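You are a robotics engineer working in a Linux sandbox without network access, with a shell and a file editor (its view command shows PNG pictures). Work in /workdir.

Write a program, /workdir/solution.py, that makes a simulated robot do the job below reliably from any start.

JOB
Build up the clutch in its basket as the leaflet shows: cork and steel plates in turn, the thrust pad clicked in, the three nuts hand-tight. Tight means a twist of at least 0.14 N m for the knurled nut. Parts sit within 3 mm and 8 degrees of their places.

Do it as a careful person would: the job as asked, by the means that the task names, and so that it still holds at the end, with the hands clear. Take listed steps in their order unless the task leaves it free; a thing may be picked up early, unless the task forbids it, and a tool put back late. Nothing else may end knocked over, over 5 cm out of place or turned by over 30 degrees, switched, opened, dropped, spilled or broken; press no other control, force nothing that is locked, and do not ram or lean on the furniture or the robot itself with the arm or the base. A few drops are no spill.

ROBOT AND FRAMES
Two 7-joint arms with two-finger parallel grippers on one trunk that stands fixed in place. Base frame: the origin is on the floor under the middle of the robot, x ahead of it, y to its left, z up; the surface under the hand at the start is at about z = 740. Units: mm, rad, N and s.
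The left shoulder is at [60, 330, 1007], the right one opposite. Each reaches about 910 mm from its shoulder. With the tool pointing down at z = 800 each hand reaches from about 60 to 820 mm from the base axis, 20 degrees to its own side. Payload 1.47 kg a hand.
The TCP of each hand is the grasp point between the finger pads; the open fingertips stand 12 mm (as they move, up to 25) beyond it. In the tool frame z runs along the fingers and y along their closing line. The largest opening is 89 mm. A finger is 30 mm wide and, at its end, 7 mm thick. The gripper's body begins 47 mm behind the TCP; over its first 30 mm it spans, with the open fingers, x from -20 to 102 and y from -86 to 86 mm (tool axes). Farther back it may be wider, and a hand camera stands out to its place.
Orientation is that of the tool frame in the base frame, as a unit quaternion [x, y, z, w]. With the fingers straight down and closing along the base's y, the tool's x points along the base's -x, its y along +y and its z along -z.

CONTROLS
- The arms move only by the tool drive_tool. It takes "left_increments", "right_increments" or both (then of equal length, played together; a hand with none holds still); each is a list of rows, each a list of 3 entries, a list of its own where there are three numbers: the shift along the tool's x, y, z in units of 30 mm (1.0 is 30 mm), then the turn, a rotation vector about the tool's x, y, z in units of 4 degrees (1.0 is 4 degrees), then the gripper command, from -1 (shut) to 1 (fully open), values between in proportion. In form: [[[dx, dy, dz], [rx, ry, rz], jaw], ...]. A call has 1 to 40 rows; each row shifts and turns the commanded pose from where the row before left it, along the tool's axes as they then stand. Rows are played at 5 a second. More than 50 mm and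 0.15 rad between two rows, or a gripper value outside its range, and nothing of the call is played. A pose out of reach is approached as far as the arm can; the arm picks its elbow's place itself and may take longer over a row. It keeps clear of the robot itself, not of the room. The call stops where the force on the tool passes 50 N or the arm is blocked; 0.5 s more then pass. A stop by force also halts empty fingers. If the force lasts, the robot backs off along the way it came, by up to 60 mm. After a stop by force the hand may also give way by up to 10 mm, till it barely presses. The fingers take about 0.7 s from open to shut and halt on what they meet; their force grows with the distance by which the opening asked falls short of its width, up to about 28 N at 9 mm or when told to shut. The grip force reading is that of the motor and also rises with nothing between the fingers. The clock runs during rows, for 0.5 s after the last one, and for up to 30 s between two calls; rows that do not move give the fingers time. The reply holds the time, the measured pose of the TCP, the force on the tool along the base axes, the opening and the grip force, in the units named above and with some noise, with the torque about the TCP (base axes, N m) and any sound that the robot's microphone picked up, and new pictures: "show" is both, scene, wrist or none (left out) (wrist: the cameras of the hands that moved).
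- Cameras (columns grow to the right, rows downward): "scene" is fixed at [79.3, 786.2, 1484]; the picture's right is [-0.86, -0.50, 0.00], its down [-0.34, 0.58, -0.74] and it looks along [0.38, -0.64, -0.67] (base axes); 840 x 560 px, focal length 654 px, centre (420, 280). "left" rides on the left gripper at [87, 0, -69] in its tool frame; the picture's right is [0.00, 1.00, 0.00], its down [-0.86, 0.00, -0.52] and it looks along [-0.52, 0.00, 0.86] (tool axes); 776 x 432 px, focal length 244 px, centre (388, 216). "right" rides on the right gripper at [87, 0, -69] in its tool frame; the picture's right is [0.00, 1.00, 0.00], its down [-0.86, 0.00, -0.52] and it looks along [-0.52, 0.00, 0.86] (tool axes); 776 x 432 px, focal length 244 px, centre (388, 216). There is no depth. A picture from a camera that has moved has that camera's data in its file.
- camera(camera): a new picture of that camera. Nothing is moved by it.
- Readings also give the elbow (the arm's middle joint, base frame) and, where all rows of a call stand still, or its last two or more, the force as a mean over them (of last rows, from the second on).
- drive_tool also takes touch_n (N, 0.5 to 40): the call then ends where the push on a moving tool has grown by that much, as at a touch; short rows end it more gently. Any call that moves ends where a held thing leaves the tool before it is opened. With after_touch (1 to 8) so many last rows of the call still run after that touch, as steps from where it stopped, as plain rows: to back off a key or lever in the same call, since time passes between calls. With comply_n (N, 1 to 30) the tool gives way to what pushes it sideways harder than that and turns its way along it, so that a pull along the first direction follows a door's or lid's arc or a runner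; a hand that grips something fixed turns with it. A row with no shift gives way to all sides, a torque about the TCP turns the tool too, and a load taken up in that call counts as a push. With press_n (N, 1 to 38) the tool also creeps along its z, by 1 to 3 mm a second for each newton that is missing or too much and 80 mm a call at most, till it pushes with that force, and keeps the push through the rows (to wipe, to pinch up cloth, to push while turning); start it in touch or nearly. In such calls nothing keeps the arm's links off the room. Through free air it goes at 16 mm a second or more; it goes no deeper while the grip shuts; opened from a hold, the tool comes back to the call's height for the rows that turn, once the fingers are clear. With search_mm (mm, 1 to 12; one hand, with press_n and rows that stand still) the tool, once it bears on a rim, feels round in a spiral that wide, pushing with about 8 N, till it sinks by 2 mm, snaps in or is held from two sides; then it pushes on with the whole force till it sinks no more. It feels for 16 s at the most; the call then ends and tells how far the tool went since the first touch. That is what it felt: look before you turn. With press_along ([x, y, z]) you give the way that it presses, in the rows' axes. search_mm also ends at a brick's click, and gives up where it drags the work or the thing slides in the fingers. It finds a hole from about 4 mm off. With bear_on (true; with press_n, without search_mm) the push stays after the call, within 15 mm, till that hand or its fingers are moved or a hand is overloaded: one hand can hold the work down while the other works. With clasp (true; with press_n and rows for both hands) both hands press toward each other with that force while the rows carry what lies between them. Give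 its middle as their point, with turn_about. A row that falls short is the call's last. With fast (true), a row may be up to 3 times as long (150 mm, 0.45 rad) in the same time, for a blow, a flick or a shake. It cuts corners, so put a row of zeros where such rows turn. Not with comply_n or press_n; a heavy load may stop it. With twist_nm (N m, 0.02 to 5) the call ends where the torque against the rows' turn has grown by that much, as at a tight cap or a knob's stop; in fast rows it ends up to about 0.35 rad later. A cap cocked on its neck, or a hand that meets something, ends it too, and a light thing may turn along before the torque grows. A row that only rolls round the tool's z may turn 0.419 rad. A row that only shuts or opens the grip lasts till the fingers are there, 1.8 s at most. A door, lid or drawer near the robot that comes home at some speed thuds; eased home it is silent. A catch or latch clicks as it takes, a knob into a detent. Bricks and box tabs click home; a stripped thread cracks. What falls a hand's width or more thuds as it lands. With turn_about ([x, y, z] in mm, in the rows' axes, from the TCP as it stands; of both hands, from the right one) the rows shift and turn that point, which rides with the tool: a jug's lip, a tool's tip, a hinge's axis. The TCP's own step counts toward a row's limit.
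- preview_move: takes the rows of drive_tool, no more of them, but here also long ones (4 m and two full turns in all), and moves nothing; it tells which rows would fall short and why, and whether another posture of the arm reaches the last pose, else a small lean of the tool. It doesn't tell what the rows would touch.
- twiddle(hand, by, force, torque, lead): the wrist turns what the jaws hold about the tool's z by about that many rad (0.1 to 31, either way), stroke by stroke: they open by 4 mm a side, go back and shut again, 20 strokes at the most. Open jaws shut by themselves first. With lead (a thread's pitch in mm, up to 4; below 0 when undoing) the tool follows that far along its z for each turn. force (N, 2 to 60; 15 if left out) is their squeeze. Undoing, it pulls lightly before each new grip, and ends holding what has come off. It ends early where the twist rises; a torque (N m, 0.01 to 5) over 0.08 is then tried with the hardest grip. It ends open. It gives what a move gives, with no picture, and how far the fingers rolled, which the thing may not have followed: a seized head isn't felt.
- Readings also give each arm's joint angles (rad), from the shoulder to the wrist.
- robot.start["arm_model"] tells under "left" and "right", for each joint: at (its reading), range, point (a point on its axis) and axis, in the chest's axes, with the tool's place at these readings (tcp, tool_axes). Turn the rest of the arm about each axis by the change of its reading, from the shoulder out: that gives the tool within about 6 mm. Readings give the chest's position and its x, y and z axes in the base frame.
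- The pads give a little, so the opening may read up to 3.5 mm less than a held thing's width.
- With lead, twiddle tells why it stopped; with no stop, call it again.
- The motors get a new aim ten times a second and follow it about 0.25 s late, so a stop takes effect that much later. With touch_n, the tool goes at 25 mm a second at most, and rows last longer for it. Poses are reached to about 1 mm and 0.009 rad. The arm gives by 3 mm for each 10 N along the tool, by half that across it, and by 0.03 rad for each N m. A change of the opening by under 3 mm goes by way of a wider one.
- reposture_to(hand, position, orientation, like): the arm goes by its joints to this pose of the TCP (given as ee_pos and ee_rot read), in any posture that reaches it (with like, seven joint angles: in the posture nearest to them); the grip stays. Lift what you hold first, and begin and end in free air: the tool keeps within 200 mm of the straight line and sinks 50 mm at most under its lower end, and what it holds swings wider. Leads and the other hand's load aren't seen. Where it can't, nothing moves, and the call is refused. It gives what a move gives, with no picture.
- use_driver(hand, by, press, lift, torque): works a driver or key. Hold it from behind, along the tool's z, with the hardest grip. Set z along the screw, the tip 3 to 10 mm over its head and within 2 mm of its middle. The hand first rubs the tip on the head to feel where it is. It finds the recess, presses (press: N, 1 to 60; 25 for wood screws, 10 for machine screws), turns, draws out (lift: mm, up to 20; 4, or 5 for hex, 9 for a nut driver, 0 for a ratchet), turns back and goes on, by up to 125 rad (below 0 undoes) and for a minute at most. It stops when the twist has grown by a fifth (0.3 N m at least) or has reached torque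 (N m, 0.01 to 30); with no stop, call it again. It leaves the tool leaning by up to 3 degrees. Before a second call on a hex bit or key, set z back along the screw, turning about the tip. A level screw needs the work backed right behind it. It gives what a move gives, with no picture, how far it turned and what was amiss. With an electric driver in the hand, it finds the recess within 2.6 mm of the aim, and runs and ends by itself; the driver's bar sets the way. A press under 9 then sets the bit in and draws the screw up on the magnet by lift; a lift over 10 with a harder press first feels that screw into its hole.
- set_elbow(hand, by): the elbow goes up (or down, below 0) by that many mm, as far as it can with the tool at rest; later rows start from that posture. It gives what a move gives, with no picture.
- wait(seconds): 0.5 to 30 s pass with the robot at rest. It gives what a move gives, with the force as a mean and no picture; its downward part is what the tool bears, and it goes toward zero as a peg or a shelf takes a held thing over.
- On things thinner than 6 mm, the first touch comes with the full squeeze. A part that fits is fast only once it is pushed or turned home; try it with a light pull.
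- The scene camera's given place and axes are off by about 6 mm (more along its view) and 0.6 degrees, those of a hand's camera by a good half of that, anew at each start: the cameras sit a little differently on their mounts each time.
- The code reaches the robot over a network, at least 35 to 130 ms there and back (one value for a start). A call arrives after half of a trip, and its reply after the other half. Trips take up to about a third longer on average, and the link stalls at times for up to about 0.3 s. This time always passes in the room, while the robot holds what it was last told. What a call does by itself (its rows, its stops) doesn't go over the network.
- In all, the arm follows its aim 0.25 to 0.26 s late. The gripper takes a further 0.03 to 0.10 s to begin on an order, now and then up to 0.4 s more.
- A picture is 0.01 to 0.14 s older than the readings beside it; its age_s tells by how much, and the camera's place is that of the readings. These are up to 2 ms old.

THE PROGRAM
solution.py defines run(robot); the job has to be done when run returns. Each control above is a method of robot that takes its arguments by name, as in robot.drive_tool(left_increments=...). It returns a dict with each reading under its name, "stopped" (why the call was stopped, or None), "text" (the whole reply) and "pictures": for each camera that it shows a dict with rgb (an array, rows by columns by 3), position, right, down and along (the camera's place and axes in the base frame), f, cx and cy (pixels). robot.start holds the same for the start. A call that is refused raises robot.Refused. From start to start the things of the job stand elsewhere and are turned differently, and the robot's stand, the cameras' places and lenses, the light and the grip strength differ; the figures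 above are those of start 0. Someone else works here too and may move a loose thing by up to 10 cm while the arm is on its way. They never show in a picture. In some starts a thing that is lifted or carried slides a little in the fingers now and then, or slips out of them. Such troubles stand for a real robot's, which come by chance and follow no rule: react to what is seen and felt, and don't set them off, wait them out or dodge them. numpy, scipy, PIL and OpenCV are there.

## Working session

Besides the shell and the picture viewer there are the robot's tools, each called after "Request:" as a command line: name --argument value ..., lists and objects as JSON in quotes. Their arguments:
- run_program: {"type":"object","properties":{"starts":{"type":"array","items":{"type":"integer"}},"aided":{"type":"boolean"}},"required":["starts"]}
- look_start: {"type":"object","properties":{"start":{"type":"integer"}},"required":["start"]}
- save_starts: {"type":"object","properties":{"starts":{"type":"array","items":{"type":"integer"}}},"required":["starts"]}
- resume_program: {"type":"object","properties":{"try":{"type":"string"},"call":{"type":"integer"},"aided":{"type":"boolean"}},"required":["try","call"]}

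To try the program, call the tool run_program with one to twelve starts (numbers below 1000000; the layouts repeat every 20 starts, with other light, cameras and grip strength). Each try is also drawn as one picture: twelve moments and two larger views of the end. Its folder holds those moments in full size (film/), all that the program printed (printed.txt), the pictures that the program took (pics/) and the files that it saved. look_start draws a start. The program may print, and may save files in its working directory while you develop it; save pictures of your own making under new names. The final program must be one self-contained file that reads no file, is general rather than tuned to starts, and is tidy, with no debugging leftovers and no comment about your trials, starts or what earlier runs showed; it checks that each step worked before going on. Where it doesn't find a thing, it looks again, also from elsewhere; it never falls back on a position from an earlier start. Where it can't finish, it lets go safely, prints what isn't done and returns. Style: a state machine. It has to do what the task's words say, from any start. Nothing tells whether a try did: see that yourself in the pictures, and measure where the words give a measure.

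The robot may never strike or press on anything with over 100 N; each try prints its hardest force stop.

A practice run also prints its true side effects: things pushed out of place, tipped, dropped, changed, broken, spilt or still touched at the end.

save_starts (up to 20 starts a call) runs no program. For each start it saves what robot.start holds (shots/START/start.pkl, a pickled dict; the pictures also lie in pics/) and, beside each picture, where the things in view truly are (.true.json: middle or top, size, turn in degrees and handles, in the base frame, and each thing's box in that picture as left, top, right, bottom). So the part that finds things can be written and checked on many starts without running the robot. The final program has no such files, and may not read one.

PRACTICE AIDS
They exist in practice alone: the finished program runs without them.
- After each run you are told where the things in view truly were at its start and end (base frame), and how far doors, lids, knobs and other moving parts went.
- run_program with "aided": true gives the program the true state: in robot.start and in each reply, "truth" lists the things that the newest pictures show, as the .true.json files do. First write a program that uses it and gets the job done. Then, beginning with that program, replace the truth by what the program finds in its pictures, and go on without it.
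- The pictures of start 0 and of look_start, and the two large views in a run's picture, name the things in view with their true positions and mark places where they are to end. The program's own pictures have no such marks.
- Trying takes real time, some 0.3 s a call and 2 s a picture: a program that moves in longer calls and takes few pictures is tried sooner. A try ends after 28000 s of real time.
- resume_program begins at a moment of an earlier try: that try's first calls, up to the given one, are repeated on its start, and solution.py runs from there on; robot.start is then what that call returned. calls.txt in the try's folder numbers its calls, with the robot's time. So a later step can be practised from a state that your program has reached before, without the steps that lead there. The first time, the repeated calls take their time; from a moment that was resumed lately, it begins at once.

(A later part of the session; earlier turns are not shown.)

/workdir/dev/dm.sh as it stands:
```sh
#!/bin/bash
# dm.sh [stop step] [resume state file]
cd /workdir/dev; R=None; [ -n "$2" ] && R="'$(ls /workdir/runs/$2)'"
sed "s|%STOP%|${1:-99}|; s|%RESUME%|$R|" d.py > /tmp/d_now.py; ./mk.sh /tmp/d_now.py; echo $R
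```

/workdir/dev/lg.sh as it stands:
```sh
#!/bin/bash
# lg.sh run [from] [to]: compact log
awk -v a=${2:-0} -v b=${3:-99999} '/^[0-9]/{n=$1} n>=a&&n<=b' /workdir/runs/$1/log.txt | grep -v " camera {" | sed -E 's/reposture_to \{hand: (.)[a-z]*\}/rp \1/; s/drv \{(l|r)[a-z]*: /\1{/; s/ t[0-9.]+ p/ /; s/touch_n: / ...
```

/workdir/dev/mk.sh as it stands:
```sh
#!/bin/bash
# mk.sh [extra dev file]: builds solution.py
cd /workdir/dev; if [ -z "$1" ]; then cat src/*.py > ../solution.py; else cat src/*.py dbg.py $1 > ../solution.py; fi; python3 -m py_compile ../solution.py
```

```bash
cd /workdir/dev; cat src/b_view.py src/c_spot.py src/d_fit.py
```

```text
# ---------------------------------------------------------------- pictures

WOOD, MAT, METAL, BRASS, RED, BLUE, CORK, HIDDEN = range(8)
TINTS = np.array([(0.10, -0.26), (-0.20, -0.10), (-0.05, 0.02), (0.17, -0.52),
                  (0.60, -0.20), (-0.27, 0.22), (0.26, -0.27)], np.float32)  # log R/G, log B/G


class View:
    """A hand camera's picture together with the place it was taken from."""

    def __init__(self, picture, arm):
        self.picture, self.arm, self.opening = picture, arm, arm.width
        self.rgb, self.focal = picture["rgb"], picture["f"]
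        self.middle = np.array([picture["cx"], picture["cy"]]) - 0.5
        given = np.array([picture[name] for name in ("right", "down", "along")], float).T
        self.given_axes = Rotation.from_matrix(given).as_matrix()
        self.tool_rot = self.given_axes @ spin(-90) @ turn([0, CAMERA_PITCH, 0])
        self.tool_pos = picture["position"] - self.tool_rot @ CAMERA_IN_TOOL
        self.remount(arm.mount)

    def remount(self, mount):
        """Corrects the camera's given place by a shift and a turn in its own axes."""
        self.place = self.picture["position"] + self.given_axes @ mount[:3]
        self.axes = self.given_axes @ turn(mount[3:])

    def project(self, points):
        local = (points - self.place) @ self.axes
        return local[..., :2] / np.maximum(local[..., 2:], 1.0) * self.focal + self.middle

    def sample(self, image, pixels, smooth=True, outside=0):
        """The image's values at an array of pixel places."""
        grid = pixels.astype(np.float32).reshape(len(pixels), -1, 2)
        values = cv2.remap(image, grid, None, cv2.INTER_LINEAR if smooth else cv2.INTER_NEAREST,
                           borderMode=cv2.BORDER_CONSTANT, borderValue=(outside,) * 4)
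        return values.reshape(pixels.shape[:-1] + image.shape[2:])

    @cached_property
    def covered(self):
        """Mask of the pixels that the gripper fills."""
        mask = np.zeros(self.rgb.shape[:2], np.uint8)
        mask[375:] = 1
        for points, side in itertools.product(finger_shape(self.opening), (1, -1)):
            pixels = self.project((points * [1, side, 1]) @ self.tool_rot.T + self.tool_pos)
            cv2.fillConvexPoly(mask, cv2.convexHull(pixels.round().astype(np.int32)), 1)
        return cv2.dilate(mask, np.ones((5, 5), np.uint8))

    @cached_property
    def shades(self):
        """The picture, lightly smoothed, with its dark tones spread."""
        return cv2.GaussianBlur(np.sqrt(self.rgb.astype(np.float32) * 255), (0, 0), 0.6)

    def tint(self):
        """Each pixel's colour without its brightness."""
        logs = np.log(cv2.GaussianBlur(self.rgb.astype(np.float32), (0, 0), 0.7) + 6)
        return logs[..., ::2] - logs[..., 1:2]

    @cached_property
    def colours(self):
        tint = self.tint()
        nearest = np.argmin([((tint - known) ** 2).sum(-1) for known in TINTS + self.arm.cast], axis=0)
        return np.where(self.covered, HIDDEN, nearest).astype(np.uint8)

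    def colours_at(self, points):
        return self.sample(self.colours, self.project(points), smooth=False, outside=HIDDEN)

    def slant(self, points):
        """Tangent of the angle between the line of sight and the vertical."""
        sight = points - self.place
        return np.hypot(sight[..., 0], sight[..., 1]) / -sight[..., 2]


def colour_cast(views):
    """A camera's colour cast: the shift at which both the board's and the mat's tint are common."""
    tints = np.vstack([view.tint()[:260:2, ::2].reshape(-1, 2) for view in views])
    counts = cv2.GaussianBlur(np.histogram2d(*tints.T, 161, [(-0.805, 0.805)] * 2)[0], (0, 0), 2)
    wood, mat = (counts[i - 20:i + 21, j - 20:j + 21] for i, j in np.rint(TINTS[[WOOD, MAT]] * 100 + 80).astype(int))
    return (np.array(np.unravel_index(np.argmax(wood * mat), wood.shape), np.float32) - 20) / 100


def level_grid(low, high, z, gap):
    """Points on a level, as an image whose rows run along x and columns along y."""
    xs, ys = np.meshgrid(np.arange(low[0], high[0], gap), np.arange(low[1], high[1], gap), indexing="ij")
    return np.stack([xs, ys, np.full_like(xs, z)], -1)


# ---------------------------------------------------------------- the parts, and spotting them

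# colour and band (inner and outer radius) as seen from above; height, and usual level over the table
Kind = namedtuple("Kind", "name colour inner outer height level")
BASKET = Kind("basket", METAL, 0, 55, 64, 55)
WASHER = Kind("thrust washer", BRASS, 12.5, 21, 4, 22)
HUB = Kind("hub", METAL, 0, 49, 58, 18)
CORK_PLATE = Kind("cork plate", CORK, 35.5, 49, 3, 22)
STEEL_PLATE = Kind("steel plate", METAL, 35, 49, 2, 21)
PRESSURE_PLATE = Kind("pressure plate", METAL, 0, 49, 18, 20)
PAD = Kind("thrust pad", BRASS, 0, 8, 15, 15)
SPRING = Kind("spring", RED, 0, 7, 20, 15)
NUT = Kind("nut", METAL, 0, 9.5, 11, 13)
SMALL = (PAD, SPRING, NUT)
KINDS = (BASKET, WASHER, HUB, CORK_PLATE, STEEL_PLATE, PRESSURE_PLATE) + SMALL


def band_mean(image, seen, inner, outer):
    """Mean of the image over a band round each pixel, and the share of the band that is seen."""
    span = np.arange(-math.ceil(outer), math.ceil(outer) + 1)
    radius = np.hypot(*np.meshgrid(span, span))
    band = ((radius >= inner) & (radius <= outer)).astype(np.float32)
    share, total = (cv2.filter2D(i.astype(np.float32), -1, band / band.sum(), borderType=cv2.BORDER_CONSTANT)
                    for i in (seen, image * seen))
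    return total / np.maximum(share, 0.05), share


def spot(view, kind, table):
    """Places in one view that look like this kind of part, as (score, point) pairs."""
    gap = 1.0 if kind.outer < 15 else 2.0
    reach = min(300.0, 1.4 * (view.place[2] - table) + kind.outer)
    grid = level_grid(view.place - reach, view.place + reach, table + kind.level, gap)
    colours = view.colours_at(grid)
    seen, match = colours != HIDDEN, colours == kind.colour

    def mean(image, inner, outer):
        return band_mean(image, seen, inner / gap, outer / gap)

    score, share = mean(match, kind.inner + 2 if kind.inner else 0, kind.outer - 2)
    if kind is BASKET:
        score = score * np.minimum(mean(colours == BLUE, 52, 80)[0] / 0.1, 1)
    else:
        around = mean(match, kind.outer + 6, kind.outer + 12)[0]
        score -= np.maximum(around, mean(match, 0, kind.inner - 5)[0]) if kind.inner else around
    if kind in (HUB, PRESSURE_PLATE):
        bright = np.log(view.sample(view.shades[..., 1], view.project(grid)) + 1)
        rough = mean(np.abs(bright - cv2.blur(bright, (5, 5))), 28, 38)[0]
        score *= np.clip(0.5 + (rough - 0.02) * (50 if kind is HUB else -50), 0.4, 1)
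        score -= 3 * mean(colours == BLUE, 50, 75)[0]
    score[(share < 0.8) | (view.slant(grid) > 1.15)] = 0
    width = int(kind.outer / gap) * 2 + 1
    peaks = (score > 0.3) & (score >= cv2.dilate(score, np.ones((width, width), np.uint8)))
    return list(zip(score[peaks], grid[peaks]))


def gather(views, kind, table):
    """The likely places of this kind of part over several views, the best first."""
    found = [(score / (1 + 0.3 * view.slant(point) ** 2), point)
             for view in views for score, point in spot(view, kind, table)]
    places = []
    for score, point in sorted(found, key=lambda pair: -pair[0]):
        if all(apart(point, other) > 1.2 * kind.outer + 7 for _, other in places):
            places.append((score, point))
    return places


# ---------------------------------------------------------------- measuring by edges


class Pose(namedtuple("Pose", "pos rot")):
    """The middle of a part's underside, and its axes."""

    @property
    def yaw(self):
        return bearing(self.rot[:, 0])

    @property
    def axis(self):
        return self.rot[:, 2]

    @property
    def tilt(self):
        return math.degrees(math.acos(np.clip(self.rot[2, 2], -1, 1)))

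    def point(self, local):
        return local @ self.rot.T + self.pos

    def moved(self, change):
        """Shifted by the first three entries, spun by the fourth, tipped by the last two."""
        change = np.r_[change, np.zeros(6 - len(change))]
        return Pose(self.pos + change[:3], self.rot @ turn(change[[4, 5, 3]]))

    def within(self, pos, rot):
        """This pose in the given frame."""
        return Pose(rot.T @ (self.pos - pos), rot.T @ self.rot)

    def beyond(self, pos, rot):
        """This pose, given in that frame, in the base frame."""
        return Pose(rot @ self.pos + pos, rot @ self.rot)


# An edge model has a row per sample: the point, the edge's direction, the height of the wall
# that falls away to its right (below 0: to its left), and the radius of a post whose outline it is.


def arc(radius, z, wall, start=0, end=360, centre=(0, 0), gap=2.0):
    count = max(2, round(math.radians(end - start) * radius / gap))
    angles = np.radians(start + (end - start) * (np.arange(count) + 0.5) / count)
    return np.array([(centre[0] + radius * c, centre[1] + radius * s, z, -s, c, 0, wall, 0)
                     for c, s in zip(np.cos(angles), np.sin(angles))])


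def line(start, end, wall, bulge=0, gap=0.7):
    way = np.subtract(end, start)
    count = max(2, round(np.linalg.norm(way) / gap))
    return np.array([(*(start + way * (i + 0.5) / count), *unit(way), wall, bulge) for i in range(count)])


def flanks(inner, outer, half_width, z, wall):
    """The two sides of a tab that points along x; with a wall below 0, of a slot."""
    return np.vstack([line((inner, side * half_width, z), (outer, side * half_width, z), -side * wall)
                      for side in (1, -1)])


def post(x, radius, low, high):
    return np.vstack([line((x, 0, low), (x, 0, high), 0, side * radius, 1.5) for side in (1, -1)])


def repeat(count, *pieces, first=0):
    rows = np.vstack(pieces)
    turns = [spin(first + 360 * i / count).T for i in range(count)]
    return np.vstack([np.c_[rows[:, :3] @ t, rows[:, 3:6] @ t, rows[:, 6:]] for t in turns])


def edge_points(view, model, pose):
    """Where a model's edges lie in the base frame, as seen from this view."""
    points, ways = pose.point(model[:, :3]), model[:, 3:6] @ pose.rot.T
    if model[:, 7].any():
        points = points + model[:, 7:] * unit(np.cross(ways, view.place - points))
    return points, ways


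def edge_pixels(view, model, pose):
    """A model's edge pixels, their normals, and which of them show as one clean edge."""
    points, ways = edge_points(view, model, pose)
    pixels = view.project(points)
    along = unit(view.project(points + 0.1 * ways) - pixels)
    normals = np.c_[along[:, 1], -along[:, 0]]
    facing = (np.cross(ways, pose.axis) * (view.place - points)).sum(1) * model[:, 6] > 0
    foot = view.project(points - np.abs(model[:, 6:7]) * pose.axis)
    wall = np.abs(((foot - pixels) * normals).sum(1)) * facing
    free = view.sample(view.covered, pixels, smooth=False, outside=1) == 0
    return pixels, normals, free & ((wall < 0.7) | (wall > 4))


def find_edges(view, image, pixels, normals, reach):
    """The strongest edge within reach along each normal: how far off it is, and how strong."""
    steps = np.arange(-reach - 0.75, reach + 0.76, 0.25)
    profile = view.sample(image, pixels[:, None] + normals[:, None] * steps[:, None])
    slope = np.linalg.norm((profile[:, 4:] - profile[:, :-4]).reshape(len(pixels), len(steps) - 4, -1), axis=2)
    before, here, after = slope[:, :-2], slope[:, 1:-1], slope[:, 2:]
    steps = steps[3:-3]
    peaks = here * (here >= before) * (here >= after)
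    best = np.arange(len(pixels)), np.argmax(peaks * np.exp(-(steps / (1.2 * reach)) ** 2), axis=1)
    bend = np.minimum(before[best] - 2 * here[best] + after[best], -1e-6)
    return steps[best[1]] + 0.125 * np.clip((before[best] - after[best]) / bend, -2, 2), peaks[best]


def fit(views, model, pose, reaches, tipping=False, images=None, calibrate=False):
    """Moves a model onto the pictures' edges. Gives the pose and the share of edges that agree."""
    count, share = 6 if tipping else 4, 0.0
    for reach in reaches:
        marks, tried = [], 0
        for view, image in zip(views, images or [view.shades for view in views]):
            pixels, normals, clean = edge_pixels(view, model, pose)
            offsets, strength = find_edges(view, image, pixels, normals, reach)
            good = clean & (strength > 4)
            marks.append((view, model[good], (pixels + normals * offsets[:, None])[good], normals[good]))
            tried += clean.sum()
        if sum(len(mark[1]) for mark in marks) < 20:
            return pose, 0.0

        def misses(change):
            moved, parts = pose.moved(change[:count]), [0.05 * change]
            for view, rows, pixels, normals in marks:
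                if calibrate:
                    view.remount(view.arm.mount + change[count:])
                parts.append(((view.project(edge_points(view, rows, moved)[0]) - pixels) * normals).sum(1))
            return np.concatenate(parts)

        best = least_squares(misses, np.zeros(count + 6 * calibrate), loss="soft_l1",
                             f_scale=0.15 * reach, xtol=1e-3, ftol=1e-4)
        share = (np.abs(misses(best.x)[len(best.x):]) < 0.7).sum() / tried
        pose = pose.moved(best.x[:count])
        if calibrate:
            views[0].arm.mount = views[0].arm.mount + best.x[count:]
    return pose, share


def edge_score(views, model, pose):
    """How well a model's edges show in the pictures at this pose, from 0 to 1."""
    scores = []
    for view in views:
        pixels, normals, clean = edge_pixels(view, model, pose)
        sides = view.sample(view.shades, pixels[:, None] + normals[:, None] * np.array([[1.0], [-1.0]]))
        contrast = np.linalg.norm(sides[:, 0] - sides[:, 1], axis=1)[clean]
        scores.append(contrast / (contrast + 20))
    scores = np.concatenate(scores)
    return scores.mean() if len(scores) else 0.0


def scan(views, model, pose, changes):
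    """The best of several poses near a given one."""
    return max((pose.moved(change) for change in changes), key=lambda p: edge_score(views, model, p))


def spins(start, end, step=1.5):
    return [(0, 0, 0, angle) for angle in np.arange(start, end, step)]
```

```bash
cd /workdir/dev; cat src/d_models.py src/e_room.py; cat dv.py
```

```text
STUD_RING = 21.0
RIM = repeat(6, arc(54.85, 64.4, 30, 12, 48), arc(52.5, 64.4, -30, 12, 48), flanks(52.2, 54.4, 9.8, 64.4, -30))
STUDS = repeat(3, arc(2.85, 57.6, 13, centre=(STUD_RING, 0), gap=1), post(STUD_RING, 4, 32, 44),
               post(STUD_RING, 3, 47, 56), first=60)
DRUM = np.vstack([arc(27.7, 24.9, -21), arc(30.3, 24.9, 3), arc(15.9, 12.7, 8),
                  repeat(6, arc(33.8, 22.4, 18, 11, 49), flanks(31, 33.5, 4.75, 22.4, -18)),
                  repeat(3, arc(9.5, 12.7, -12, 25, 95, gap=1), flanks(10, 12, 2.5, 12.7, -12))])
BOSS = np.vstack([arc(8.4, 17.6, 10, gap=1), arc(3.2, 18, -8, gap=1)])
HOLES = repeat(3, arc(4.5, 7.6, -7, centre=(STUD_RING, 0), gap=1), first=60)

# per kind: the angle after which it repeats, its outline, and all its edges
Model = namedtuple("Model", "period outline edges")
MODELS = {
    BASKET: Model(60, np.vstack([arc(54.85, 64.4, 0, gap=4), arc(52.5, 64.4, 0, gap=4)]),
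                  np.vstack([RIM, arc(8, 56, 10, gap=1)])),
    WASHER: Model(360, np.vstack([arc(21, 2.5, 0), arc(12.5, 2.5, 0)]),
                  np.vstack([arc(21, 4, 4, gap=1), arc(12.5, 4, -4, gap=1)])),
    HUB: Model(120, arc(49, 2.5, 0), np.vstack([arc(48.7, 3.5, 3.5), DRUM, STUDS])),
    CORK_PLATE: Model(60, np.vstack([arc(49, 2, 0), arc(35.5, 2, 0)]), np.vstack([
        arc(35.5, 3, -3), repeat(6, arc(49, 3, 3, 11, 49), line((55, -6, 3), (55, 6, 3), 3),
                                 flanks(50, 54.3, 7, 3, 3))])),
    STEEL_PLATE: Model(60, np.vstack([arc(49, 1, 0), arc(35, 1, 0)]), np.vstack([
        arc(49, 2, 2), repeat(6, arc(34.95, 2, -2, 9, 51), flanks(32.2, 34.3, 4, 2, 2),
                              line((31.8, -3.3, 2), (31.8, 3.3, 2), -2, gap=1.5))])),
    PRESSURE_PLATE: Model(120, arc(49, 6.5, 0), np.vstack([arc(49, 8, 8), HOLES, BOSS])),
}


def outline_images(views, kind):
    own = [kind.colour] + [METAL] * (kind is CORK_PLATE)
    return [cv2.GaussianBlur(100 * np.isin(view.colours, own).astype(np.float32), (0, 0), 1) for view in views]


def find_turn(views, edges, pose, period):
    """The pose spun so that the edges that are not round fall into place."""
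    across = np.abs((unit(edges[:, :2]) * edges[:, 3:5]).sum(1)) > 0.3
    return scan(views, edges[across], pose, spins(0, period)) if across.any() else pose


def measure_large(views, kind, guess):
    """The pose of a large part that lies near the guess, and the share of its edges that agree."""
    model, pose = MODELS[kind], Pose(guess, np.eye(3))
    if kind is BASKET:
        for span, step in ((26, 2), (2, 1)):
            shifts = np.arange(-span, span + 1, step)
            pose = scan(views, model.outline, pose, itertools.product(shifts, shifts))
    else:
        pose, _ = fit(views, model.outline, pose, (14, 7, 4), True, outline_images(views, kind))
    pose = find_turn(views, model.edges, pose, model.period)
    pose, share = fit(views, model.edges, pose, (3, 2, 1.5), tipping=kind is not BASKET)
    if pose.tilt < 80 / kind.outer:
        pose, share = fit(views, model.edges, Pose(pose.pos, spin(pose.yaw)), (1.5,))
    return pose, share


def key_contrast(views, basket):
    """Above 0 where the shaft's three dark keys lie along the basket's x, below 0 for 60 degrees on."""
    key = block((10.3, 11.3), (-0.7, 0.7), (40, 47), 1)
    light = [np.mean([np.log(view.sample(view.shades, view.project(basket.point(key @ spin(angle).T))) + 1)
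                      for view in views for angle in range(first, 360, 120)]) for first in (0, 60)]
    return light[1] - light[0]


# ---------------------------------------------------------------- measuring small parts by their outline

# the circles (radius, height) whose hull is the part
HULLS = {SPRING: [(7, 0.5), (7, 19.5)], NUT: [(9.5, 0.3), (9.5, 10.7)], PAD: [(2.8, 0), (8, 6.3), (8, 14.5)]}
NUT_FACE = np.vstack([arc(9.2, 11, 0, gap=1.5), arc(3, 11, 0, gap=0.5)])


def extent(kind, axes, ways):
    """How far a small part reaches from its middle, for each of its axes and each way."""
    along = axes @ ways.T
    across = np.sqrt(np.maximum(1 - along ** 2, 0))
    return np.max([radius * across + (z - kind.height / 2) * along for radius, z in HULLS[kind]], axis=0)


def grazing_planes(view, kind, middle, axis):
    """Normals of the planes through the camera that touch the part's blob, or None."""
    centre = view.project(middle)
    scale = view.focal / ((middle - view.place) @ view.axes[:, 2])
    angles = np.radians(np.arange(0, 360, 12))
    ring = np.c_[np.cos(angles), np.sin(angles), np.zeros_like(angles)]
    if axis is None:
        bounds = centre + 17 * scale * ring[:, :2]
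    else:
        frame = axis_frame(axis)
        bounds = np.vstack([view.project(middle + (ring * (radius + 2) + UP * (z - kind.height / 2) * 1.25) @ frame.T)
                            for radius, z in HULLS[kind]])
    window = cv2.fillConvexPoly(np.zeros_like(view.colours), cv2.convexHull(bounds.round().astype(np.int32)), 1)
    blob = (view.colours == kind.colour).astype(np.uint8)
    disc = cv2.getStructuringElement(cv2.MORPH_ELLIPSE, (5, 5))
    blob = cv2.morphologyEx(cv2.morphologyEx(blob, cv2.MORPH_CLOSE, disc) & window, cv2.MORPH_OPEN, disc)
    count, labels, stats, _ = cv2.connectedComponentsWithStats(blob)
    if count < 2 or stats[1:, 4].max() < 70 * scale ** 2:
        return None
    pixels = np.argwhere(labels == 1 + np.argmax(stats[1:, 4]))[:, ::-1]
    outermost = pixels[np.argmax(pixels @ ring[:, :2].T, axis=0)]
    beyond = outermost + 2.5 * ring[:, :2]
    true_edge = ~np.isin(view.sample(view.colours, beyond, smooth=False, outside=HIDDEN), (kind.colour, HIDDEN))
    offsets = ((outermost - view.middle) * ring[:, :2]).sum(1) + 0.3
    return unit(np.c_[ring[:, :2], -offsets / view.focal] @ view.axes.T)[true_edge]


def axis_frame(axis):
    """Axes whose z is the given one, reached from upright by the shortest turn."""
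    hinge = np.cross(UP, axis)
    if np.linalg.norm(hinge) < 1e-6:
        return np.diag([1.0, np.sign(axis[2]), np.sign(axis[2])])
    return turn(unit(hinge) * math.degrees(math.acos(np.clip(axis[2], -1, 1))))


def sphere(step):
    return np.array([heading(angle) * math.sin(math.radians(tilt)) + UP * math.cos(math.radians(tilt))
                     for tilt in range(0, 181, step)
                     for angle in np.linspace(0, 360, 1 + int(360 / step * math.sin(math.radians(tilt))), False)])


def fit_outline(views, kind, guess, floors, axes=sphere(5)):
    """The middle and the axis that best explain a small part's blobs, and how far off they are in mm."""
    middle, axis, cost = guess, None, math.inf
    plain = (np.abs(axes[:, 2]) > 0.999) | (np.abs(axes[:, 2]) < 0.001)
    for narrow in (False, False, True):
        planes = [(view, grazing_planes(view, kind, middle, axis if narrow else None)) for view in views]
        planes = [(view, normals) for view, normals in planes if normals is not None and len(normals) > 8]
        if len(planes) < min(2, len(views)):
            return guess, None, math.inf
        normals = np.vstack([normals for _, normals in planes])
        offsets = np.concatenate([normals @ (view.place - middle) for view, normals in planes])
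        slope = np.c_[normals, np.ones(len(normals))]
        wanted = offsets - extent(kind, axes, normals)
        weights = np.ones_like(wanted)
        for _ in range(5):
            normal = np.einsum("an,ni,nj->aij", weights, slope, slope, optimize=True) + np.diag([0.01] * 3 + [10])
            shifts = np.linalg.solve(normal, ((weights * wanted) @ slope)[..., None])[..., 0]
            misses = shifts @ slope.T - wanted
            weights = 1 / (1 + (misses / 0.5) ** 2)
        costs = np.minimum(np.abs(misses), 1.5).mean(1)
        lowest = middle[2] + shifts[:, 2:3] - extent(kind, axes, -UP[None])
        aloft = np.clip(np.abs(lowest - floors - 1).min(1) - 1.5, 0, 3)
        best = np.argmin(costs + 0.1 * aloft - 0.1 * plain)
        middle, axis, cost = middle + shifts[best, :3], axes[best], costs[best]
    return middle, axis, cost


def measure_small(views, kind, guess, floors):
    """The pose of a small part that rests near the guess, most likely on one of the floors; or None."""
    middle, axis, cost = fit_outline(views, kind, guess, floors)
    if kind is NUT and axis is not None:  # its wall mirrors the floor, so an upright nut is known by its face
        pose, share = fit(views, NUT_FACE, Pose(at_height(middle, middle[2] - 10), np.eye(3)), (6, 3, 2))
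        if share > 0.68:
            middle, axis, cost = pose.pos + UP * kind.height / 2, UP, 0.0
    if cost > 0.75:
        return None
    if kind is not PAD and axis[2] < 0:
        axis = -axis
    drops = middle[2] - extent(kind, axis[None], -UP[None])[0, 0] - floors
    drop = min(drops, key=abs)
    return Pose(middle - UP * drop * (abs(drop) < 3.5) - axis * kind.height / 2, axis_frame(axis))

# ---------------------------------------------------------------- keeping clear

BOARD_HEIGHT = 12.0
Post = namedtuple("Post", "centre radius top")


def block(xs, ys, zs, gap=10.0):
    """Points that fill a box."""
    lines = [np.linspace(a, b, math.ceil(abs(b - a) / gap) + 1) for a, b in (xs, ys, zs)]
    return np.stack(np.meshgrid(*lines), -1).reshape(-1, 3)


def finger_shape(opening):
    """Points on one finger and its linkage, in the tool frame."""
    half, tip = opening / 2, tip_length(opening)
    return [block((-15, 15), (half, half + 6.5), (tip - 17, tip), 4.3),
            block((-10, 10), (half, half + 13), (tip - 33, tip - 17), 7),
            block((-15, 15), (half, half + 28), (tip - 55, tip - 33), 15),
            block((-15, 15), (half, half + 42), (-60, -47), 15)]


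def both_sides(points):
    return np.vstack([points, points * [1, -1, 1]])


BODY = np.vstack([block((-20, 20), (-50, 50), (-77, -47), 20),
                  block((62, 104), (-24, 24), (-95, -47), 16),
                  block((-42, 42), (-55, 55), (-260, -77), 45)])


def hand_shape(opening):
    return np.vstack([both_sides(np.vstack(finger_shape(opening))), BODY])


def gap_to(posts, points):
    """The least room between points and upright cylinders."""
    return min((np.maximum(np.hypot(*(points[:, :2] - centre[:2]).T) - radius, points[:, 2] - top).min()
                for centre, radius, top in posts), default=math.inf)


def opened(mask, size):
    """A mask without the pieces that are narrower than size."""
    return cv2.morphologyEx(mask.astype(np.uint8), cv2.MORPH_OPEN, np.ones((size, size), np.uint8))


class Part:
    """A part and the place where it was last seen."""

    def __init__(self, kind, pos):
        self.kind, self.pos = kind, pos

    def post(self):
        if self.kind in SMALL:
            return Post(self.pos, 12, self.pos[2] + 22)
        return Post(self.pos, self.kind.outer + 5, self.pos[2] + self.kind.height + 2)


class Room:
    """What the hands must keep clear of: the table, the board, the leaflet behind, and the parts."""

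    def __init__(self):
        self.table = 740.0
        self.board, self.board_size = Pose(np.zeros(3), np.eye(3)), np.zeros(2)
        self.ys, self.backs = [0.0], [2000.0]
        self.parts, self.fixed = [], []

    @property
    def board_top(self):
        return self.table + BOARD_HEIGHT

    def chart(self, views):
        """Finds the board's outline and the line behind it where the free mat ends."""
        grid = level_grid((120, -600), (1000, 740), self.board_top, 2)
        colours = np.array([view.colours_at(grid) for view in views])
        wood = opened((colours == WOOD).any(0) & ~(colours == MAT).any(0), 7)
        count, labels, stats, _ = cv2.connectedComponentsWithStats(wood)
        if count < 2 or stats[1:, 4].max() < 10000:
            raise Trouble("the board is not in sight")
        outline = grid[labels == 1 + np.argmax(stats[1:, 4])][:, :2].astype(np.float32)
        centre, _, angle = cv2.minAreaRect(outline)
        self.board = Pose(at_height(centre, self.board_top), spin(wrap(angle, 90)))
        self.board_size = np.abs((outline - centre) @ self.board.rot[:2, :2]).max(0)
        grid[..., 2] = self.table
        colours = np.array([view.colours_at(grid) for view in views])
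        behind = (grid - self.board.pos) @ self.board.rot[:, 0] > self.board_size[0] + 6
        taken = opened(behind & (colours != HIDDEN).any(0) & ~(colours == MAT).any(0), 19)
        self.ys = grid[0, :, 1]
        self.backs = minimum_filter1d(np.where(taken, grid[..., 0], 2000.0).min(0), 9)

    def off_board(self, points):
        """How far points lie outside the board's outline; below 0 within it."""
        return (np.abs((points - self.board.pos) @ self.board.rot)[..., :2] - self.board_size).max(-1)

    def ground(self, points):
        return np.where(self.off_board(points) < 0, self.board_top, self.table)

    def back(self, points):
        return np.interp(points[..., 1], self.ys, self.backs)

    def off_leaflet(self, points):
        return (0.87 * (self.back(points) - points[:, 0]) + 0.47 * (points[:, 2] - self.table)).min()

    def posts(self, but=None):
        return self.fixed + [part.post() for part in self.parts if part is not but]

    def clearance(self, points):
        """The least room between these points and anything known, low fixtures on the board included."""
        return min(points[:, 2].min() - self.board_top - 12, self.off_leaflet(points), gap_to(self.posts(), points))

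    def route(self, arm, pos, rot):
        """The lowest clear way to a pose: a rise, a swing by the joints and a descent."""
        shape = arm.shape()
        if arm.chain.reach(pos, rot) is None:
            return None
        for level in self.table + np.array([0, 90, 120, 150, 180, 220, 260]):
            start, end = at_height(arm.aim, max(arm.aim[2], level)), at_height(pos, max(pos[2], level))
            first = arm.joints if start[2] == arm.aim[2] else arm.chain.solve(start, arm.aim_rot, arm.joints[4:6])
            last = arm.chain.reach(end, rot)
            if first is None or last is None:
                continue
            poses = (arm.chain.forward(joints)[:2] for joints in np.linspace(first, last, 25))
            if all(self.clearance(shape @ r.T + p) >= 8 for p, r in poses):
                return start, end, last
        return None

    def travel(self, arm, pos, rot):
        """Takes the hand to a pose; tells whether there was a way."""
        route = self.route(arm, pos, rot)
        if route is None:
            return False
        start, end, joints = route
        if start[2] > arm.aim[2] and not arm.move(start):
            raise Trouble("the %s arm was stopped while rising" % arm.side)
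        if not arm.reposture(end, rot, joints):
            return False
        if arm.stopped or (end[2] > pos[2] and not arm.move(pos)):
            raise Trouble("the %s arm was stopped on its way" % arm.side)
        return True

    def park(self, arm):
        for pos in ([280, 400, 1000], [330, 400, 1000]):
            pos = np.array(pos, float) * [1, arm.sign, 1]
            rot = tool_down(bearing(pos - arm.chain.shoulder) + 20 * arm.sign)
            if apart(arm.aim, pos) < 1 or self.travel(arm, pos, rot):
                return
        raise Trouble("the %s arm cannot get out of the way" % arm.side)

    def sight(self, arm, target, side, distance, slant=0.36, tip=0):
        """A view of the target, or None; side is the hand's turn from the arm's direction."""
        azimuth = bearing(target - arm.chain.shoulder)
        choices = itertools.product((0, 15, -15, 30, -30), (0, 20, -20, 40, -40), (0, 25, 50, 80))
        for lean, shift, further in sorted(choices, key=lambda c: 3 * abs(c[0]) + abs(c[1]) + c[2]):
            rot = turn(heading(azimuth - 90) * lean) @ tool_down(azimuth + arm.sign * side + shift, tip)
            pos = target - rot @ (CAMERA_IN_TOOL + (distance + further) * np.array([-slant, 0, 1]))
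            if self.clearance(arm.shape() @ rot.T + pos) >= 10 and self.travel(arm, pos, rot):
                return arm.look()
        return None

    def circle(self, arm, target, distance, slant=0.36, sides=(60, 180, 300)):
        """Views of the target from several sides, beginning with the side that the wrist is nearest to."""
        now = arm.sign * (bearing(-arm.rot[:, 0]) - bearing(arm.pos - arm.chain.shoulder)) % 360
        views = [self.sight(arm, target, side, distance, slant) for side in (sides if now < 180 else sides[::-1])]
        return [view for view in views if view]


# ---------------------------------------------------------------- looking over the table


def sweep(room, arm, ys):
    """Views from above along several lines across the board."""
    views, rear = [], room.board.pos[0] + room.board_size[0] - 10
    for count, y in enumerate(ys):
        for x in np.linspace(270, rear, 3)[::(-1) ** count]:
            way = np.array([x, y, 0]) - at_height(arm.chain.shoulder, 0)
            pos = at_height(arm.chain.shoulder + unit(way) * np.clip(np.linalg.norm(way), 235, 670), room.table + 185)
            if room.travel(arm, pos, tool_down(arm.sign * max(0, arm.sign * bearing(way) + 14))):
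                views.append(arm.look())
    arm.cast = colour_cast(views) if views else arm.cast
    return views


def find_parts(room, views, wanted, known=()):
    """The likeliest places of the wanted kinds, of which none lies on another or on the leaflet."""
    found = [(kind in SMALL, -score, Part(kind, point - UP * kind.height / 2))
             for kind in set(wanted) for score, point in gather(views, kind, room.table)
             if score > 0.4 and point[0] < room.back(point) + 12]
    parts = []
    for _, _, part in sorted(found, key=lambda entry: entry[:2]):
        more = sum(other.kind is part.kind for other in parts) < wanted.count(part.kind)
        if more and not any(overlap(part, other) for other in parts + list(known)):
            parts.append(part)
    return parts


def overlap(part, other):
    distance = apart(part.pos, other.pos)
    if part.kind in SMALL and other.kind not in SMALL:
        return other.kind.inner - 14 < distance < other.kind.outer + 6
    return distance < 0.8 * min(part.kind.outer, other.kind.outer) + 3


def calibrate(room, arm, plate):
    """Finds how the hand's camera really sits, from many views of one steel plate."""
    views = [room.sight(arm, plate.pos, *stand) for stand in (
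        (30, 140, 0.36, 0), (30, 150, 0.36, 28), (90, 230, 0.36, 0), (120, 150, 0.7, -28), (150, 130, 0.7, 0),
        (180, 160, 0.36, -28), (210, 230, 0.5, 0), (270, 140, 0.1, 0), (270, 150, 0.36, 28))]
    views, model = [view for view in views if view], MODELS[STEEL_PLATE]
    if len(views) < 6:
        return False
    pose, _ = fit(views, model.outline, Pose(plate.pos, np.eye(3)), (14, 8), images=outline_images(views, STEEL_PLATE))
    pose, _ = fit(views, model.outline, pose, (10, 6, 3), images=outline_images(views, STEEL_PLATE), calibrate=True)
    pose = find_turn(views, model.edges, pose, model.period)
    pose, share = fit(views, model.edges, pose, (2.5, 1.5, 1.5), tipping=True, calibrate=True)
    if share < 0.7 or np.abs(arm.mount).max() > 14:
        arm.mount = np.zeros(6)
    return arm.mount.any()
import sys,glob,pickle,types,importlib.util,os,time
import numpy as np, cv2
src=''.join(open(f).read() for f in sorted(glob.glob('/workdir/dev/src/*.py')))
open('/tmp/sol_src.py','w').write(src)
exec(compile(src,'/tmp/sol_src.py','exec'))
np.set_printoptions(suppress=True,linewidth=200,precision=2)
CAST={}
def load(f,mount=None,arms=None):
    p=pickle.load(open(f,'rb')); side=p.get('side','left')
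    a=types.SimpleNamespace(pos=p['tp'],rot=p['tR'],width=p.get('w',88.9),side=side,cast=p.get('cast',np.zeros(2)),mount=np.array(p.get('mount',np.zeros(6)) if mount is None else mount,float))
    v=View(p,a); v.truth=p.get('truth'); v.name=os.path.basename(f)[:-4]; return v
def mont(ims,cols,f='/workdir/v/a.png'):
    H=max(i.shape[0] for i in ims); W=max(i.shape[1] for i in ims)
    ims=[cv2.copyMakeBorder(i,0,H-i.shape[0]+2,0,W-i.shape[1]+2,0) for i in ims]
    while len(ims)%cols: ims.append(np.zeros_like(ims[0]))
    cv2.imwrite(f,np.vstack([np.hstack(ims[i:i+cols]) for i in range(0,len(ims),cols)]))
def bgr(v): return np.ascontiguousarray(v.rgb[:,:,::-1])
def label(im,t): cv2.putText(im,str(t),(3,12),0,0.42,(0,255,255),1); return im
def crop(v,c,half=60,sc=3,pts=None,text=None,gamma=1.0):
    u0=v.project(np.array(c,float)); M=np.array([[sc,0,half*sc-sc*u0[0]],[0,sc,half*sc-sc*u0[1]]])
    im=cv2.warpAffine(bgr(v),M,(int(2*half*sc),int(2*half*sc)),flags=cv2.INTER_CUBIC)
    if gamma!=1: im=(255*(im/255.)**gamma).astype(np.uint8)
    if pts is not None:
        for u in v.project(pts):
            q=(u-u0)*sc+half*sc; cv2.circle(im,(int(q[0]*16),int(q[1]*16)),8,(0,255,0),-1,cv2.LINE_AA,4)
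    return label(im,v.name if text is None else text)

PAL=np.array([(90,140,180),(70,110,50),(200,200,200),(0,220,255),(0,0,255),(255,80,0),(40,70,150),(0,0,0)],np.uint8)
def data(d): return pickle.load(open(d+'/index.pkl','rb'))
def views_of(d,name,k=0):
    idx,T=data(d); M=pickle.load(open('/workdir/dev/mounts.pkl','rb')); out=[]
    for a,t,ns in idx:
        if a==name and ns:
            V=[load(f'{d}/v{n:04d}.pkl') for n in ns]
            for v in V: v.arm.mount=M[d,v.arm.side]; v.remount(v.arm.mount)
            out.append((t,V))
    return out
def truth_pose(t): return Pose(np.array([*t['centre'][:2],t['foot_top_z'][0]],float),spin(t['yaw']))
def offs(V,pose,parts,reach=2):
    for nm,m in parts.items():
        o=[];S=[]
        for v in V:
            u,n,c=edge_pixels(v,m,pose); off,st=find_edges(v,v.shades,u,n,reach); X,W=edge_points(v,m,pose)
            d=np.cross(W,UP) if not m[:,7].any() else np.sign(m[:,7:])*unit(np.cross(W,v.place-X))
            k=((v.project(X+d)-u)*n).sum(1); o+=list((off/k)[c&(st>4)]); S+=list(st[c])
        if o: print('  %s %.2f (iqr %.2f, n %d/%d, st %.0f)'%(nm,np.median(o),np.subtract(*np.percentile(o,[75,25])),len(o),len(S),np.median(S)),end='')
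    print()
def over(v,model,pose,half=110,sc=2.3,c=None,**k):
    u,n,ok=edge_pixels(v,model,pose); return crop(v,pose.point(model[:,:3].mean(0)) if c is None else c,half,sc,edge_points(v,model,pose)[0][ok],**k)
```

View /workdir/start0/pics/000_left.png

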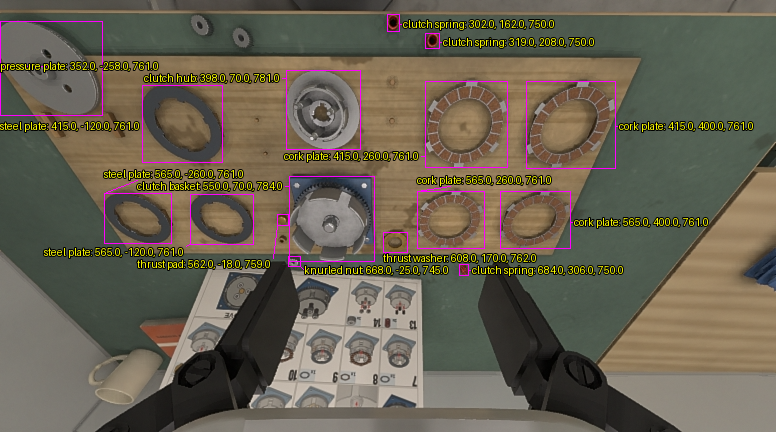

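```bash
cd /workdir/dev; ls ../runs/017_start5 | grep '^st' | tail -8; ./dm.sh 99 '017_start5/st0610_inspect.pk'; ./lg.sh 017_start5 590 | tail -30
```

```text
st0564_examine.pk
st0572_approach.pk
st0573_grasp.pk
st0585_carry.pk
st0587_sight_in.pk
st0588_lower.pk
st0605_seat.pk
st0610_inspect.pk
'/workdir/runs/017_start5/st0610_inspect.pk'
590 l{1} [541.3,63.8,898.9] [-144.4,0.5,0.0] f[0.6,0.3,-0.8] w15.5
591 l{1} [541.3,63.8,898.8] [-144.4,0.5,0.0] f[0.1,0.4,-0.1] w15.5
592 l{1} [542.2,64.0,898.5] [-144.4,0.4,0.0] f[0.6,-0.1,-0.9] w15.5
593 l{1} [541.6,64.7,897.9] [-144.4,0.4,-0.1] f[0.4,-0.5,-1.5] w15.5
594 l{1} [541.6,64.7,899.1] [-144.4,0.5,0.0] f[-0.2,-0.5,-0.9] w15.5
595 l{1} [542.0,63.7,898.7] [-144.4,0.5,0.0] f[0.0,0.8,-1.6] w15.5
596 l{3,T3.0} [542.0,64.0,885.6] [-144.4,0.4,0.0] f[-0.4,0.2,-1.8] w15.5
597 l{1} [541.9,64.0,885.1] [-144.4,0.4,0.0] f[-0.5,-0.4,-1.9] w15.5
598 l{3,T3.0} [542.2,64.2,872.5] [-144.4,0.4,0.0] f[0.1,-0.2,-1.3] w15.5
599 l{1} [542.1,64.2,872.5] [-144.4,0.5,0.0] f[0.2,-0.1,-0.8] w15.5
600 l{1} [542.1,64.2,872.1] [-144.4,0.5,0.0] f[0.9,-0.1,-1.1] w15.5
601 l{1} [541.1,64.4,871.5] [-144.4,0.5,0.0] f[-0.2,0.3,-1.2] w15.5
602 l{1} [541.2,64.4,871.4] [-144.4,0.5,0.0] f[0.0,0.2,-1.0] w15.5
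603 l{1} [541.2,64.4,871.5] [-144.4,0.5,0.0] f[0.8,0.3,-1.1] w15.5
604 l{1} [541.5,63.5,872.1] [-144.4,0.5,0.0] f[0.4,-0.9,-1.0] w15.5
605 l{1} [542.5,64.1,871.4] [-144.4,0.5,0.0] f[0.4,-1.1,-2.1] w15.5
# == seat step 9 
606 l{6,T4} [542.8,63.9,863.3] [-144.3,0.5,-0.1] f[-0.6,-0.1,-0.3] w15.5 | stopped in row 4 (left hand): TOUCH
607 l{2,press_n: 10,,search_mm: 3} [542.6,64.2,843.2] [-144.0,0.5,0.4] f[0.1,0.8,0.7] w15.5 | the left tool went since the first touch: [-0.4, 0.4, -20.1] | stopped in row 2 (left hand): it sank and bears again, or is held from two sides; the commanded pose is
608 l{3} [542.1,64.2,843.0] [-144.0,0.4,0.3] f[-1.3,1.3,-1.2] w23.1
609 l{2} [542.3,63.4,848.8] [-144.1,0.4,0.3] f[-3.1,-0.5,-1.2] w23.1
610 l{3} [542.3,63.8,888.9] [-144.0,0.5,0.4] f[0.4,0.5,-0.5] w23.1
# == inspect step 9 
611 l{1} [542.4,63.6,888.8] [-144.0,0.5,0.4] f[0.2,0.1,0.4] w88.8
612 rp l [532.6,37.7,887.8] [-118.2,0.1,0.3] f[0.2,-1.2,-1.0] w88.8
614 rp l [566.3,101.5,888.6] [62.1,0.2,-0.1] f[0.1,-0.2,0.1] w88.8
# follow True [549.5, 69.5, 752.4] yaw 29.9 tilt 0.0 [549.9, 69.4, 789.7] yaw 29.6 tilt 0.2
```

Request:
resume_program --try "017_start5" --call 610 --aided true

```text
start 5: the program ran to its end; ended at 1872 s after 419 calls; force stops 0; side effects: none; picture: runs/018_start5/film.png
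truly, at the start (base frame, mm): clutch basket middle [550.0, 70.0, 784.0], turned -90.0 degrees; thrust washer middle [608.0, 170.0, 762.0], turned -90.0 degrees; clutch hub middle [398.0, 70.0, 781.0], turned -70.0 degrees; cork plate middle [415.0, 260.0, 761.0], turned -60.0 degrees; steel plate middle [415.0, -120.0, 761.0], turned -78.0 degrees; cork plate middle [565.0, 260.0, 761.0], turned -63.0 degrees; steel plate middle [565.0, -120.0, 761.0], turned -107.0 degrees; cork plate middle [415.0, 400.0, 761.0], turned -57.0 degrees; steel plate middle [565.0, -260.0, 761.0], turned -40.0 degrees; cork plate middle [565.0, 400.0, 761.0], turned -61.0 degrees; pressure plate middle [415.0, -260.0, 769.0], turned -75.0 degrees; clutch spring middle [305.0, 187.0, 750.0], turned 117.0 degrees; clutch spring middle [576.0, -27.0, 762.0], turned 156.0 degrees; clutch spring middle [307.0, 304.0, 750.0], turned -134.0 degrees; thrust pad middle [641.0, 17.0, 759.0], turned -83.0 degrees; knurled nut middle [393.0, -37.0, 757.0], turned 72.0 degrees
truly, at the end (base frame, mm): clutch basket middle [550.0, 70.0, 784.0], turned -90.0 degrees; clutch hub middle [550.0, 70.0, 819.0], turned -91.0 degrees; cork plate middle [412.0, 258.0, 761.0], turned -61.0 degrees; cork plate middle [550.0, 70.0, 800.0], turned 150.0 degrees; cork plate middle [550.0, 70.0, 794.0], turned 150.0 degrees; cork plate middle [550.0, 70.0, 805.0], turned 150.0 degrees; pressure plate middle [550.0, 70.0, 818.0], turned 149.0 degrees; clutch spring middle [531.0, 60.0, 827.0], turned -22.0 degrees; clutch spring middle [568.0, 59.0, 827.0], turned 40.0 degrees; clutch spring middle [550.0, 91.0, 827.0], turned 44.0 degrees; thrust pad middle [550.0, 70.0, 827.0], turned -156.0 degrees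; knurled nut middle [531.0, 60.0, 842.0], turned -85.0 degrees; knurled nut middle [550.0, 91.0, 842.0], turned 149.0 degrees; knurled nut middle [568.0, 59.0, 842.0], turned -81.0 degrees
The clutch is built up.
```

```bash
cd /workdir/dev; W=420 ./lg.sh 018_start5 | grep -E '^#|TOUCH|\||twiddle' | grep -v '^# follow' | head -120
```

```text
# == inspect step 9 
# == choose step 10 
# == examine step 10 
# measure_small thrust pad [640.1, 16.6, 752.4] yaw 0.0 tilt 0.0
# == approach step 10 
# == grasp step 10 cost 0.0 ready True
# == carry step 10 
# == sight_in step 10 
# == lower step 10 
# == click_in step 10 
658 l{2,press_n: 25,,search_mm: 3} [543.1,64.8,852.1] [-145.3,0.7,0.3] f[-0.1,-0.1,1.7] w15.7 | the left tool went since the first touch: [-0.2, 0.2, -1.0] | heard: snap | stopped in row 2 (left hand): it sank and bears again, or is held from two sides; the commanded pose is now the measured one
# == inspect step 10 
# == choose step 11 
# == examine step 11 
# measure_small spring [306.4, 303.8, 739.9] yaw 0.0 tilt 0.0
# == approach step 11 
# == grasp step 11 cost 23.0 ready False
# == set_down step 11 
692 l{2,T2} [559.9,259.2,786.8] [-0.1,-12.0,0.0] f[0.7,-0.2,0.8] w13.4 | stopped in row 2 (left hand): TOUCH
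# == examine step 11 
# measure_small spring [563.9, 258.8, 751.9] yaw 0.0 tilt 0.0
# == approach step 11 
# == grasp step 11 cost 0.0 ready True
# == carry step 11 
# == sight_in step 11 
# == lower step 11 
# == seat step 11 
# == inspect step 11 
# == choose step 12 
# == examine step 12 
# measure_small spring [304.5, 186.6, 739.9] yaw 0.0 tilt 0.0
# == approach step 12 
# == grasp step 12 cost 0.0 ready True
# == carry step 12 
# == sight_in step 12 
# == lower step 12 
# == seat step 12 
# == inspect step 12 
# == choose step 13 
# == examine step 13 
# measure_small spring [575.5, -27.5, 751.9] yaw 0.0 tilt 0.0
# == approach step 13 
# == grasp step 13 cost 0.0 ready True
# == carry step 13 
# == sight_in step 13 
# == lower step 13 
# == seat step 13 
# == inspect step 13 
# == choose step 14 
# == examine step 14 
# measure_small nut [319.7, -72.4, 740.1] yaw 0.0 tilt 0.0
# == approach step 14 
# == grasp step 14 cost 20.8 ready False
# == set_down step 14 
870 l{2,T2} [419.5,-120.2,782.8] [0.2,0.1,0.0] f[-0.2,0.6,0.5] w18.3 | stopped in row 2 (left hand): TOUCH
# == examine step 14 
# measure_small nut [414.0, -120.5, 752.1] yaw 0.0 tilt 0.0
# == approach step 14 
# == grasp step 14 cost 0.0 ready True
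# == carry step 14 
# == sight_in step 14 
# == lower step 14 
# == screw_on step 14 
914 twiddle {hand: left,by: 25,force: 15,torque: 0.2,lead: 1} [550.1,90.0,872.1] [-9.9,0.0,-0.3] f[-1.0,-0.2,-0.2] w28.5 | fingers rolled: 18.5 | strokes: 7
915 twiddle {hand: left,by: 25,force: 15,torque: 0.2,lead: 1} [549.5,90.5,869.6] [-40.1,0.0,0.9] f[0.5,0.7,-0.6] w28.5 | fingers rolled: 19.373 | strokes: 7
916 twiddle {hand: left,by: 25,force: 15,torque: 0.2,lead: 1} [550.2,90.4,869.6] [99.4,-0.9,-0.9] f[0.2,0.0,-0.4] w28.5 | fingers rolled: 3.7 | strokes: 4 | stopped: the twist at the wrist rose to the torque asked for
917 twiddle {hand: left,by: 25,force: 15,torque: 0.2,lead: 1} [550.1,90.4,869.7] [129.3,-0.3,-1.2] f[0.3,0.3,-0.4] w29.0 | fingers rolled: 0.471 | strokes: 2 | stopped: the twist at the wrist rose to the torque asked for
918 twiddle {hand: left,by: 25,force: 15,torque: 0.2,lead: 1} [549.5,90.2,869.0] [-167.8,1.2,-0.8] f[-0.3,-0.4,-0.4] w28.2 | fingers rolled: 0.733 | strokes: 3 | stopped: the twist at the wrist rose to the torque asked for
919 twiddle {hand: left,by: 25,force: 15,torque: 0.2,lead: 1} [549.6,90.9,869.1] [-177.8,1.0,-0.8] f[0.3,0.3,0.0] w28.5 | fingers rolled: 0.157 | strokes: 2 | stopped: the twist at the wrist rose to the torque asked for
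# == inspect step 14 
# == choose step 15 
# == examine step 15 
# measure_small nut [392.6, -37.6, 752.1] yaw 0.0 tilt 0.0
# == approach step 15 
# == grasp step 15 cost 0.0 ready True
# == carry step 15 
# == sight_in step 15 
# == lower step 15 
# == screw_on step 15 
962 twiddle {hand: left,by: 25,force: 15,torque: 0.2,lead: 1} [532.6,59.3,873.0] [-35.6,0.0,0.1] f[0.8,-0.1,-0.3] w28.4 | fingers rolled: 19.024 | strokes: 7
963 twiddle {hand: left,by: 25,force: 15,torque: 0.2,lead: 1} [531.1,60.2,870.5] [-35.9,-0.1,0.9] f[0.3,0.0,0.2] w28.4 | fingers rolled: 18.85 | strokes: 7
964 twiddle {hand: left,by: 25,force: 15,torque: 0.2,lead: 1} [531.6,59.6,869.8] [158.8,0.1,-1.1] f[-1.1,0.6,0.2] w29.0 | fingers rolled: 3.752 | strokes: 4 | stopped: the twist at the wrist rose to the torque asked for
965 twiddle {hand: left,by: 25,force: 15,torque: 0.2,lead: 1} [531.6,59.5,869.8] [136.4,-0.3,-0.9] f[0.1,-0.4,-0.4] w29.0 | fingers rolled: 0.209 | strokes: 2 | stopped: the twist at the wrist rose to the torque asked for
966 twiddle {hand: left,by: 25,force: 15,torque: 0.2,lead: 1} [531.5,59.3,869.9] [104.4,-0.5,-0.8] f[-0.1,-0.6,0.3] w28.5 | fingers rolled: 0.401 | strokes: 2 | stopped: the twist at the wrist rose to the torque asked for
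967 twiddle {hand: left,by: 25,force: 15,torque: 0.2,lead: 1} [531.6,59.6,869.4] [133.9,0.0,-1.0] f[0.0,0.5,0.3] w27.6 | fingers rolled: 0.471 | strokes: 2 | stopped: the twist at the wrist rose to the torque asked for
# == inspect step 15 
# == choose step 16 
# == examine step 16 
# measure_small nut [525.5, -27.3, 752.1] yaw 0.0 tilt 0.0
# == approach step 16 
# == grasp step 16 cost 0.0 ready True
# == carry step 16 
# == sight_in step 16 
# == lower step 16 
# == screw_on step 16 
1015 twiddle {hand: left,by: 25,force: 15,torque: 0.2,lead: 1} [567.6,58.4,873.3] [-30.7,-0.2,1.1] f[-0.2,0.2,-0.1] w28.5 | fingers rolled: 18.85 | strokes: 7
1016 twiddle {hand: left,by: 25,force: 15,torque: 0.2,lead: 1} [567.9,57.8,870.5] [-30.7,0.2,-0.1] f[-0.2,-0.1,0.6] w28.5 | fingers rolled: 18.85 | strokes: 7
1017 twiddle {hand: left,by: 25,force: 15,torque: 0.2,lead: 1} [567.8,58.5,870.2] [163.3,-0.5,-1.0] f[-0.3,-0.1,0.8] w28.8 | fingers rolled: 3.77 | strokes: 4 | stopped: the twist at the wrist rose to the torque asked for
1018 twiddle {hand: left,by: 25,force: 15,torque: 0.2,lead: 1} [567.6,59.2,869.7] [108.2,-1.3,-0.2] f[-0.6,0.5,1.0] w28.2 | fingers rolled: 0.855 | strokes: 2 | stopped: the twist at the wrist rose to the torque asked for
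1019 twiddle {hand: left,by: 25,force: 15,torque: 0.2,lead: 1} [568.6,58.4,869.7] [79.0,-1.2,0.0] f[-0.4,-0.5,0.2] w29.1 | fingers rolled: 0.192 | strokes: 2 | stopped: the twist at the wrist rose to the torque asked for
1020 twiddle {hand: left,by: 25,force: 15,torque: 0.2,lead: 1} [567.6,58.4,870.0] [80.9,-1.3,-0.1] f[-0.1,0.2,0.2] w28.5 | fingers rolled: 0.855 | strokes: 2 | stopped: the twist at the wrist rose to the torque asked for
# == inspect step 16 
# == choose step 17 
# == finish step 17 
# !! The clutch is built up.
```

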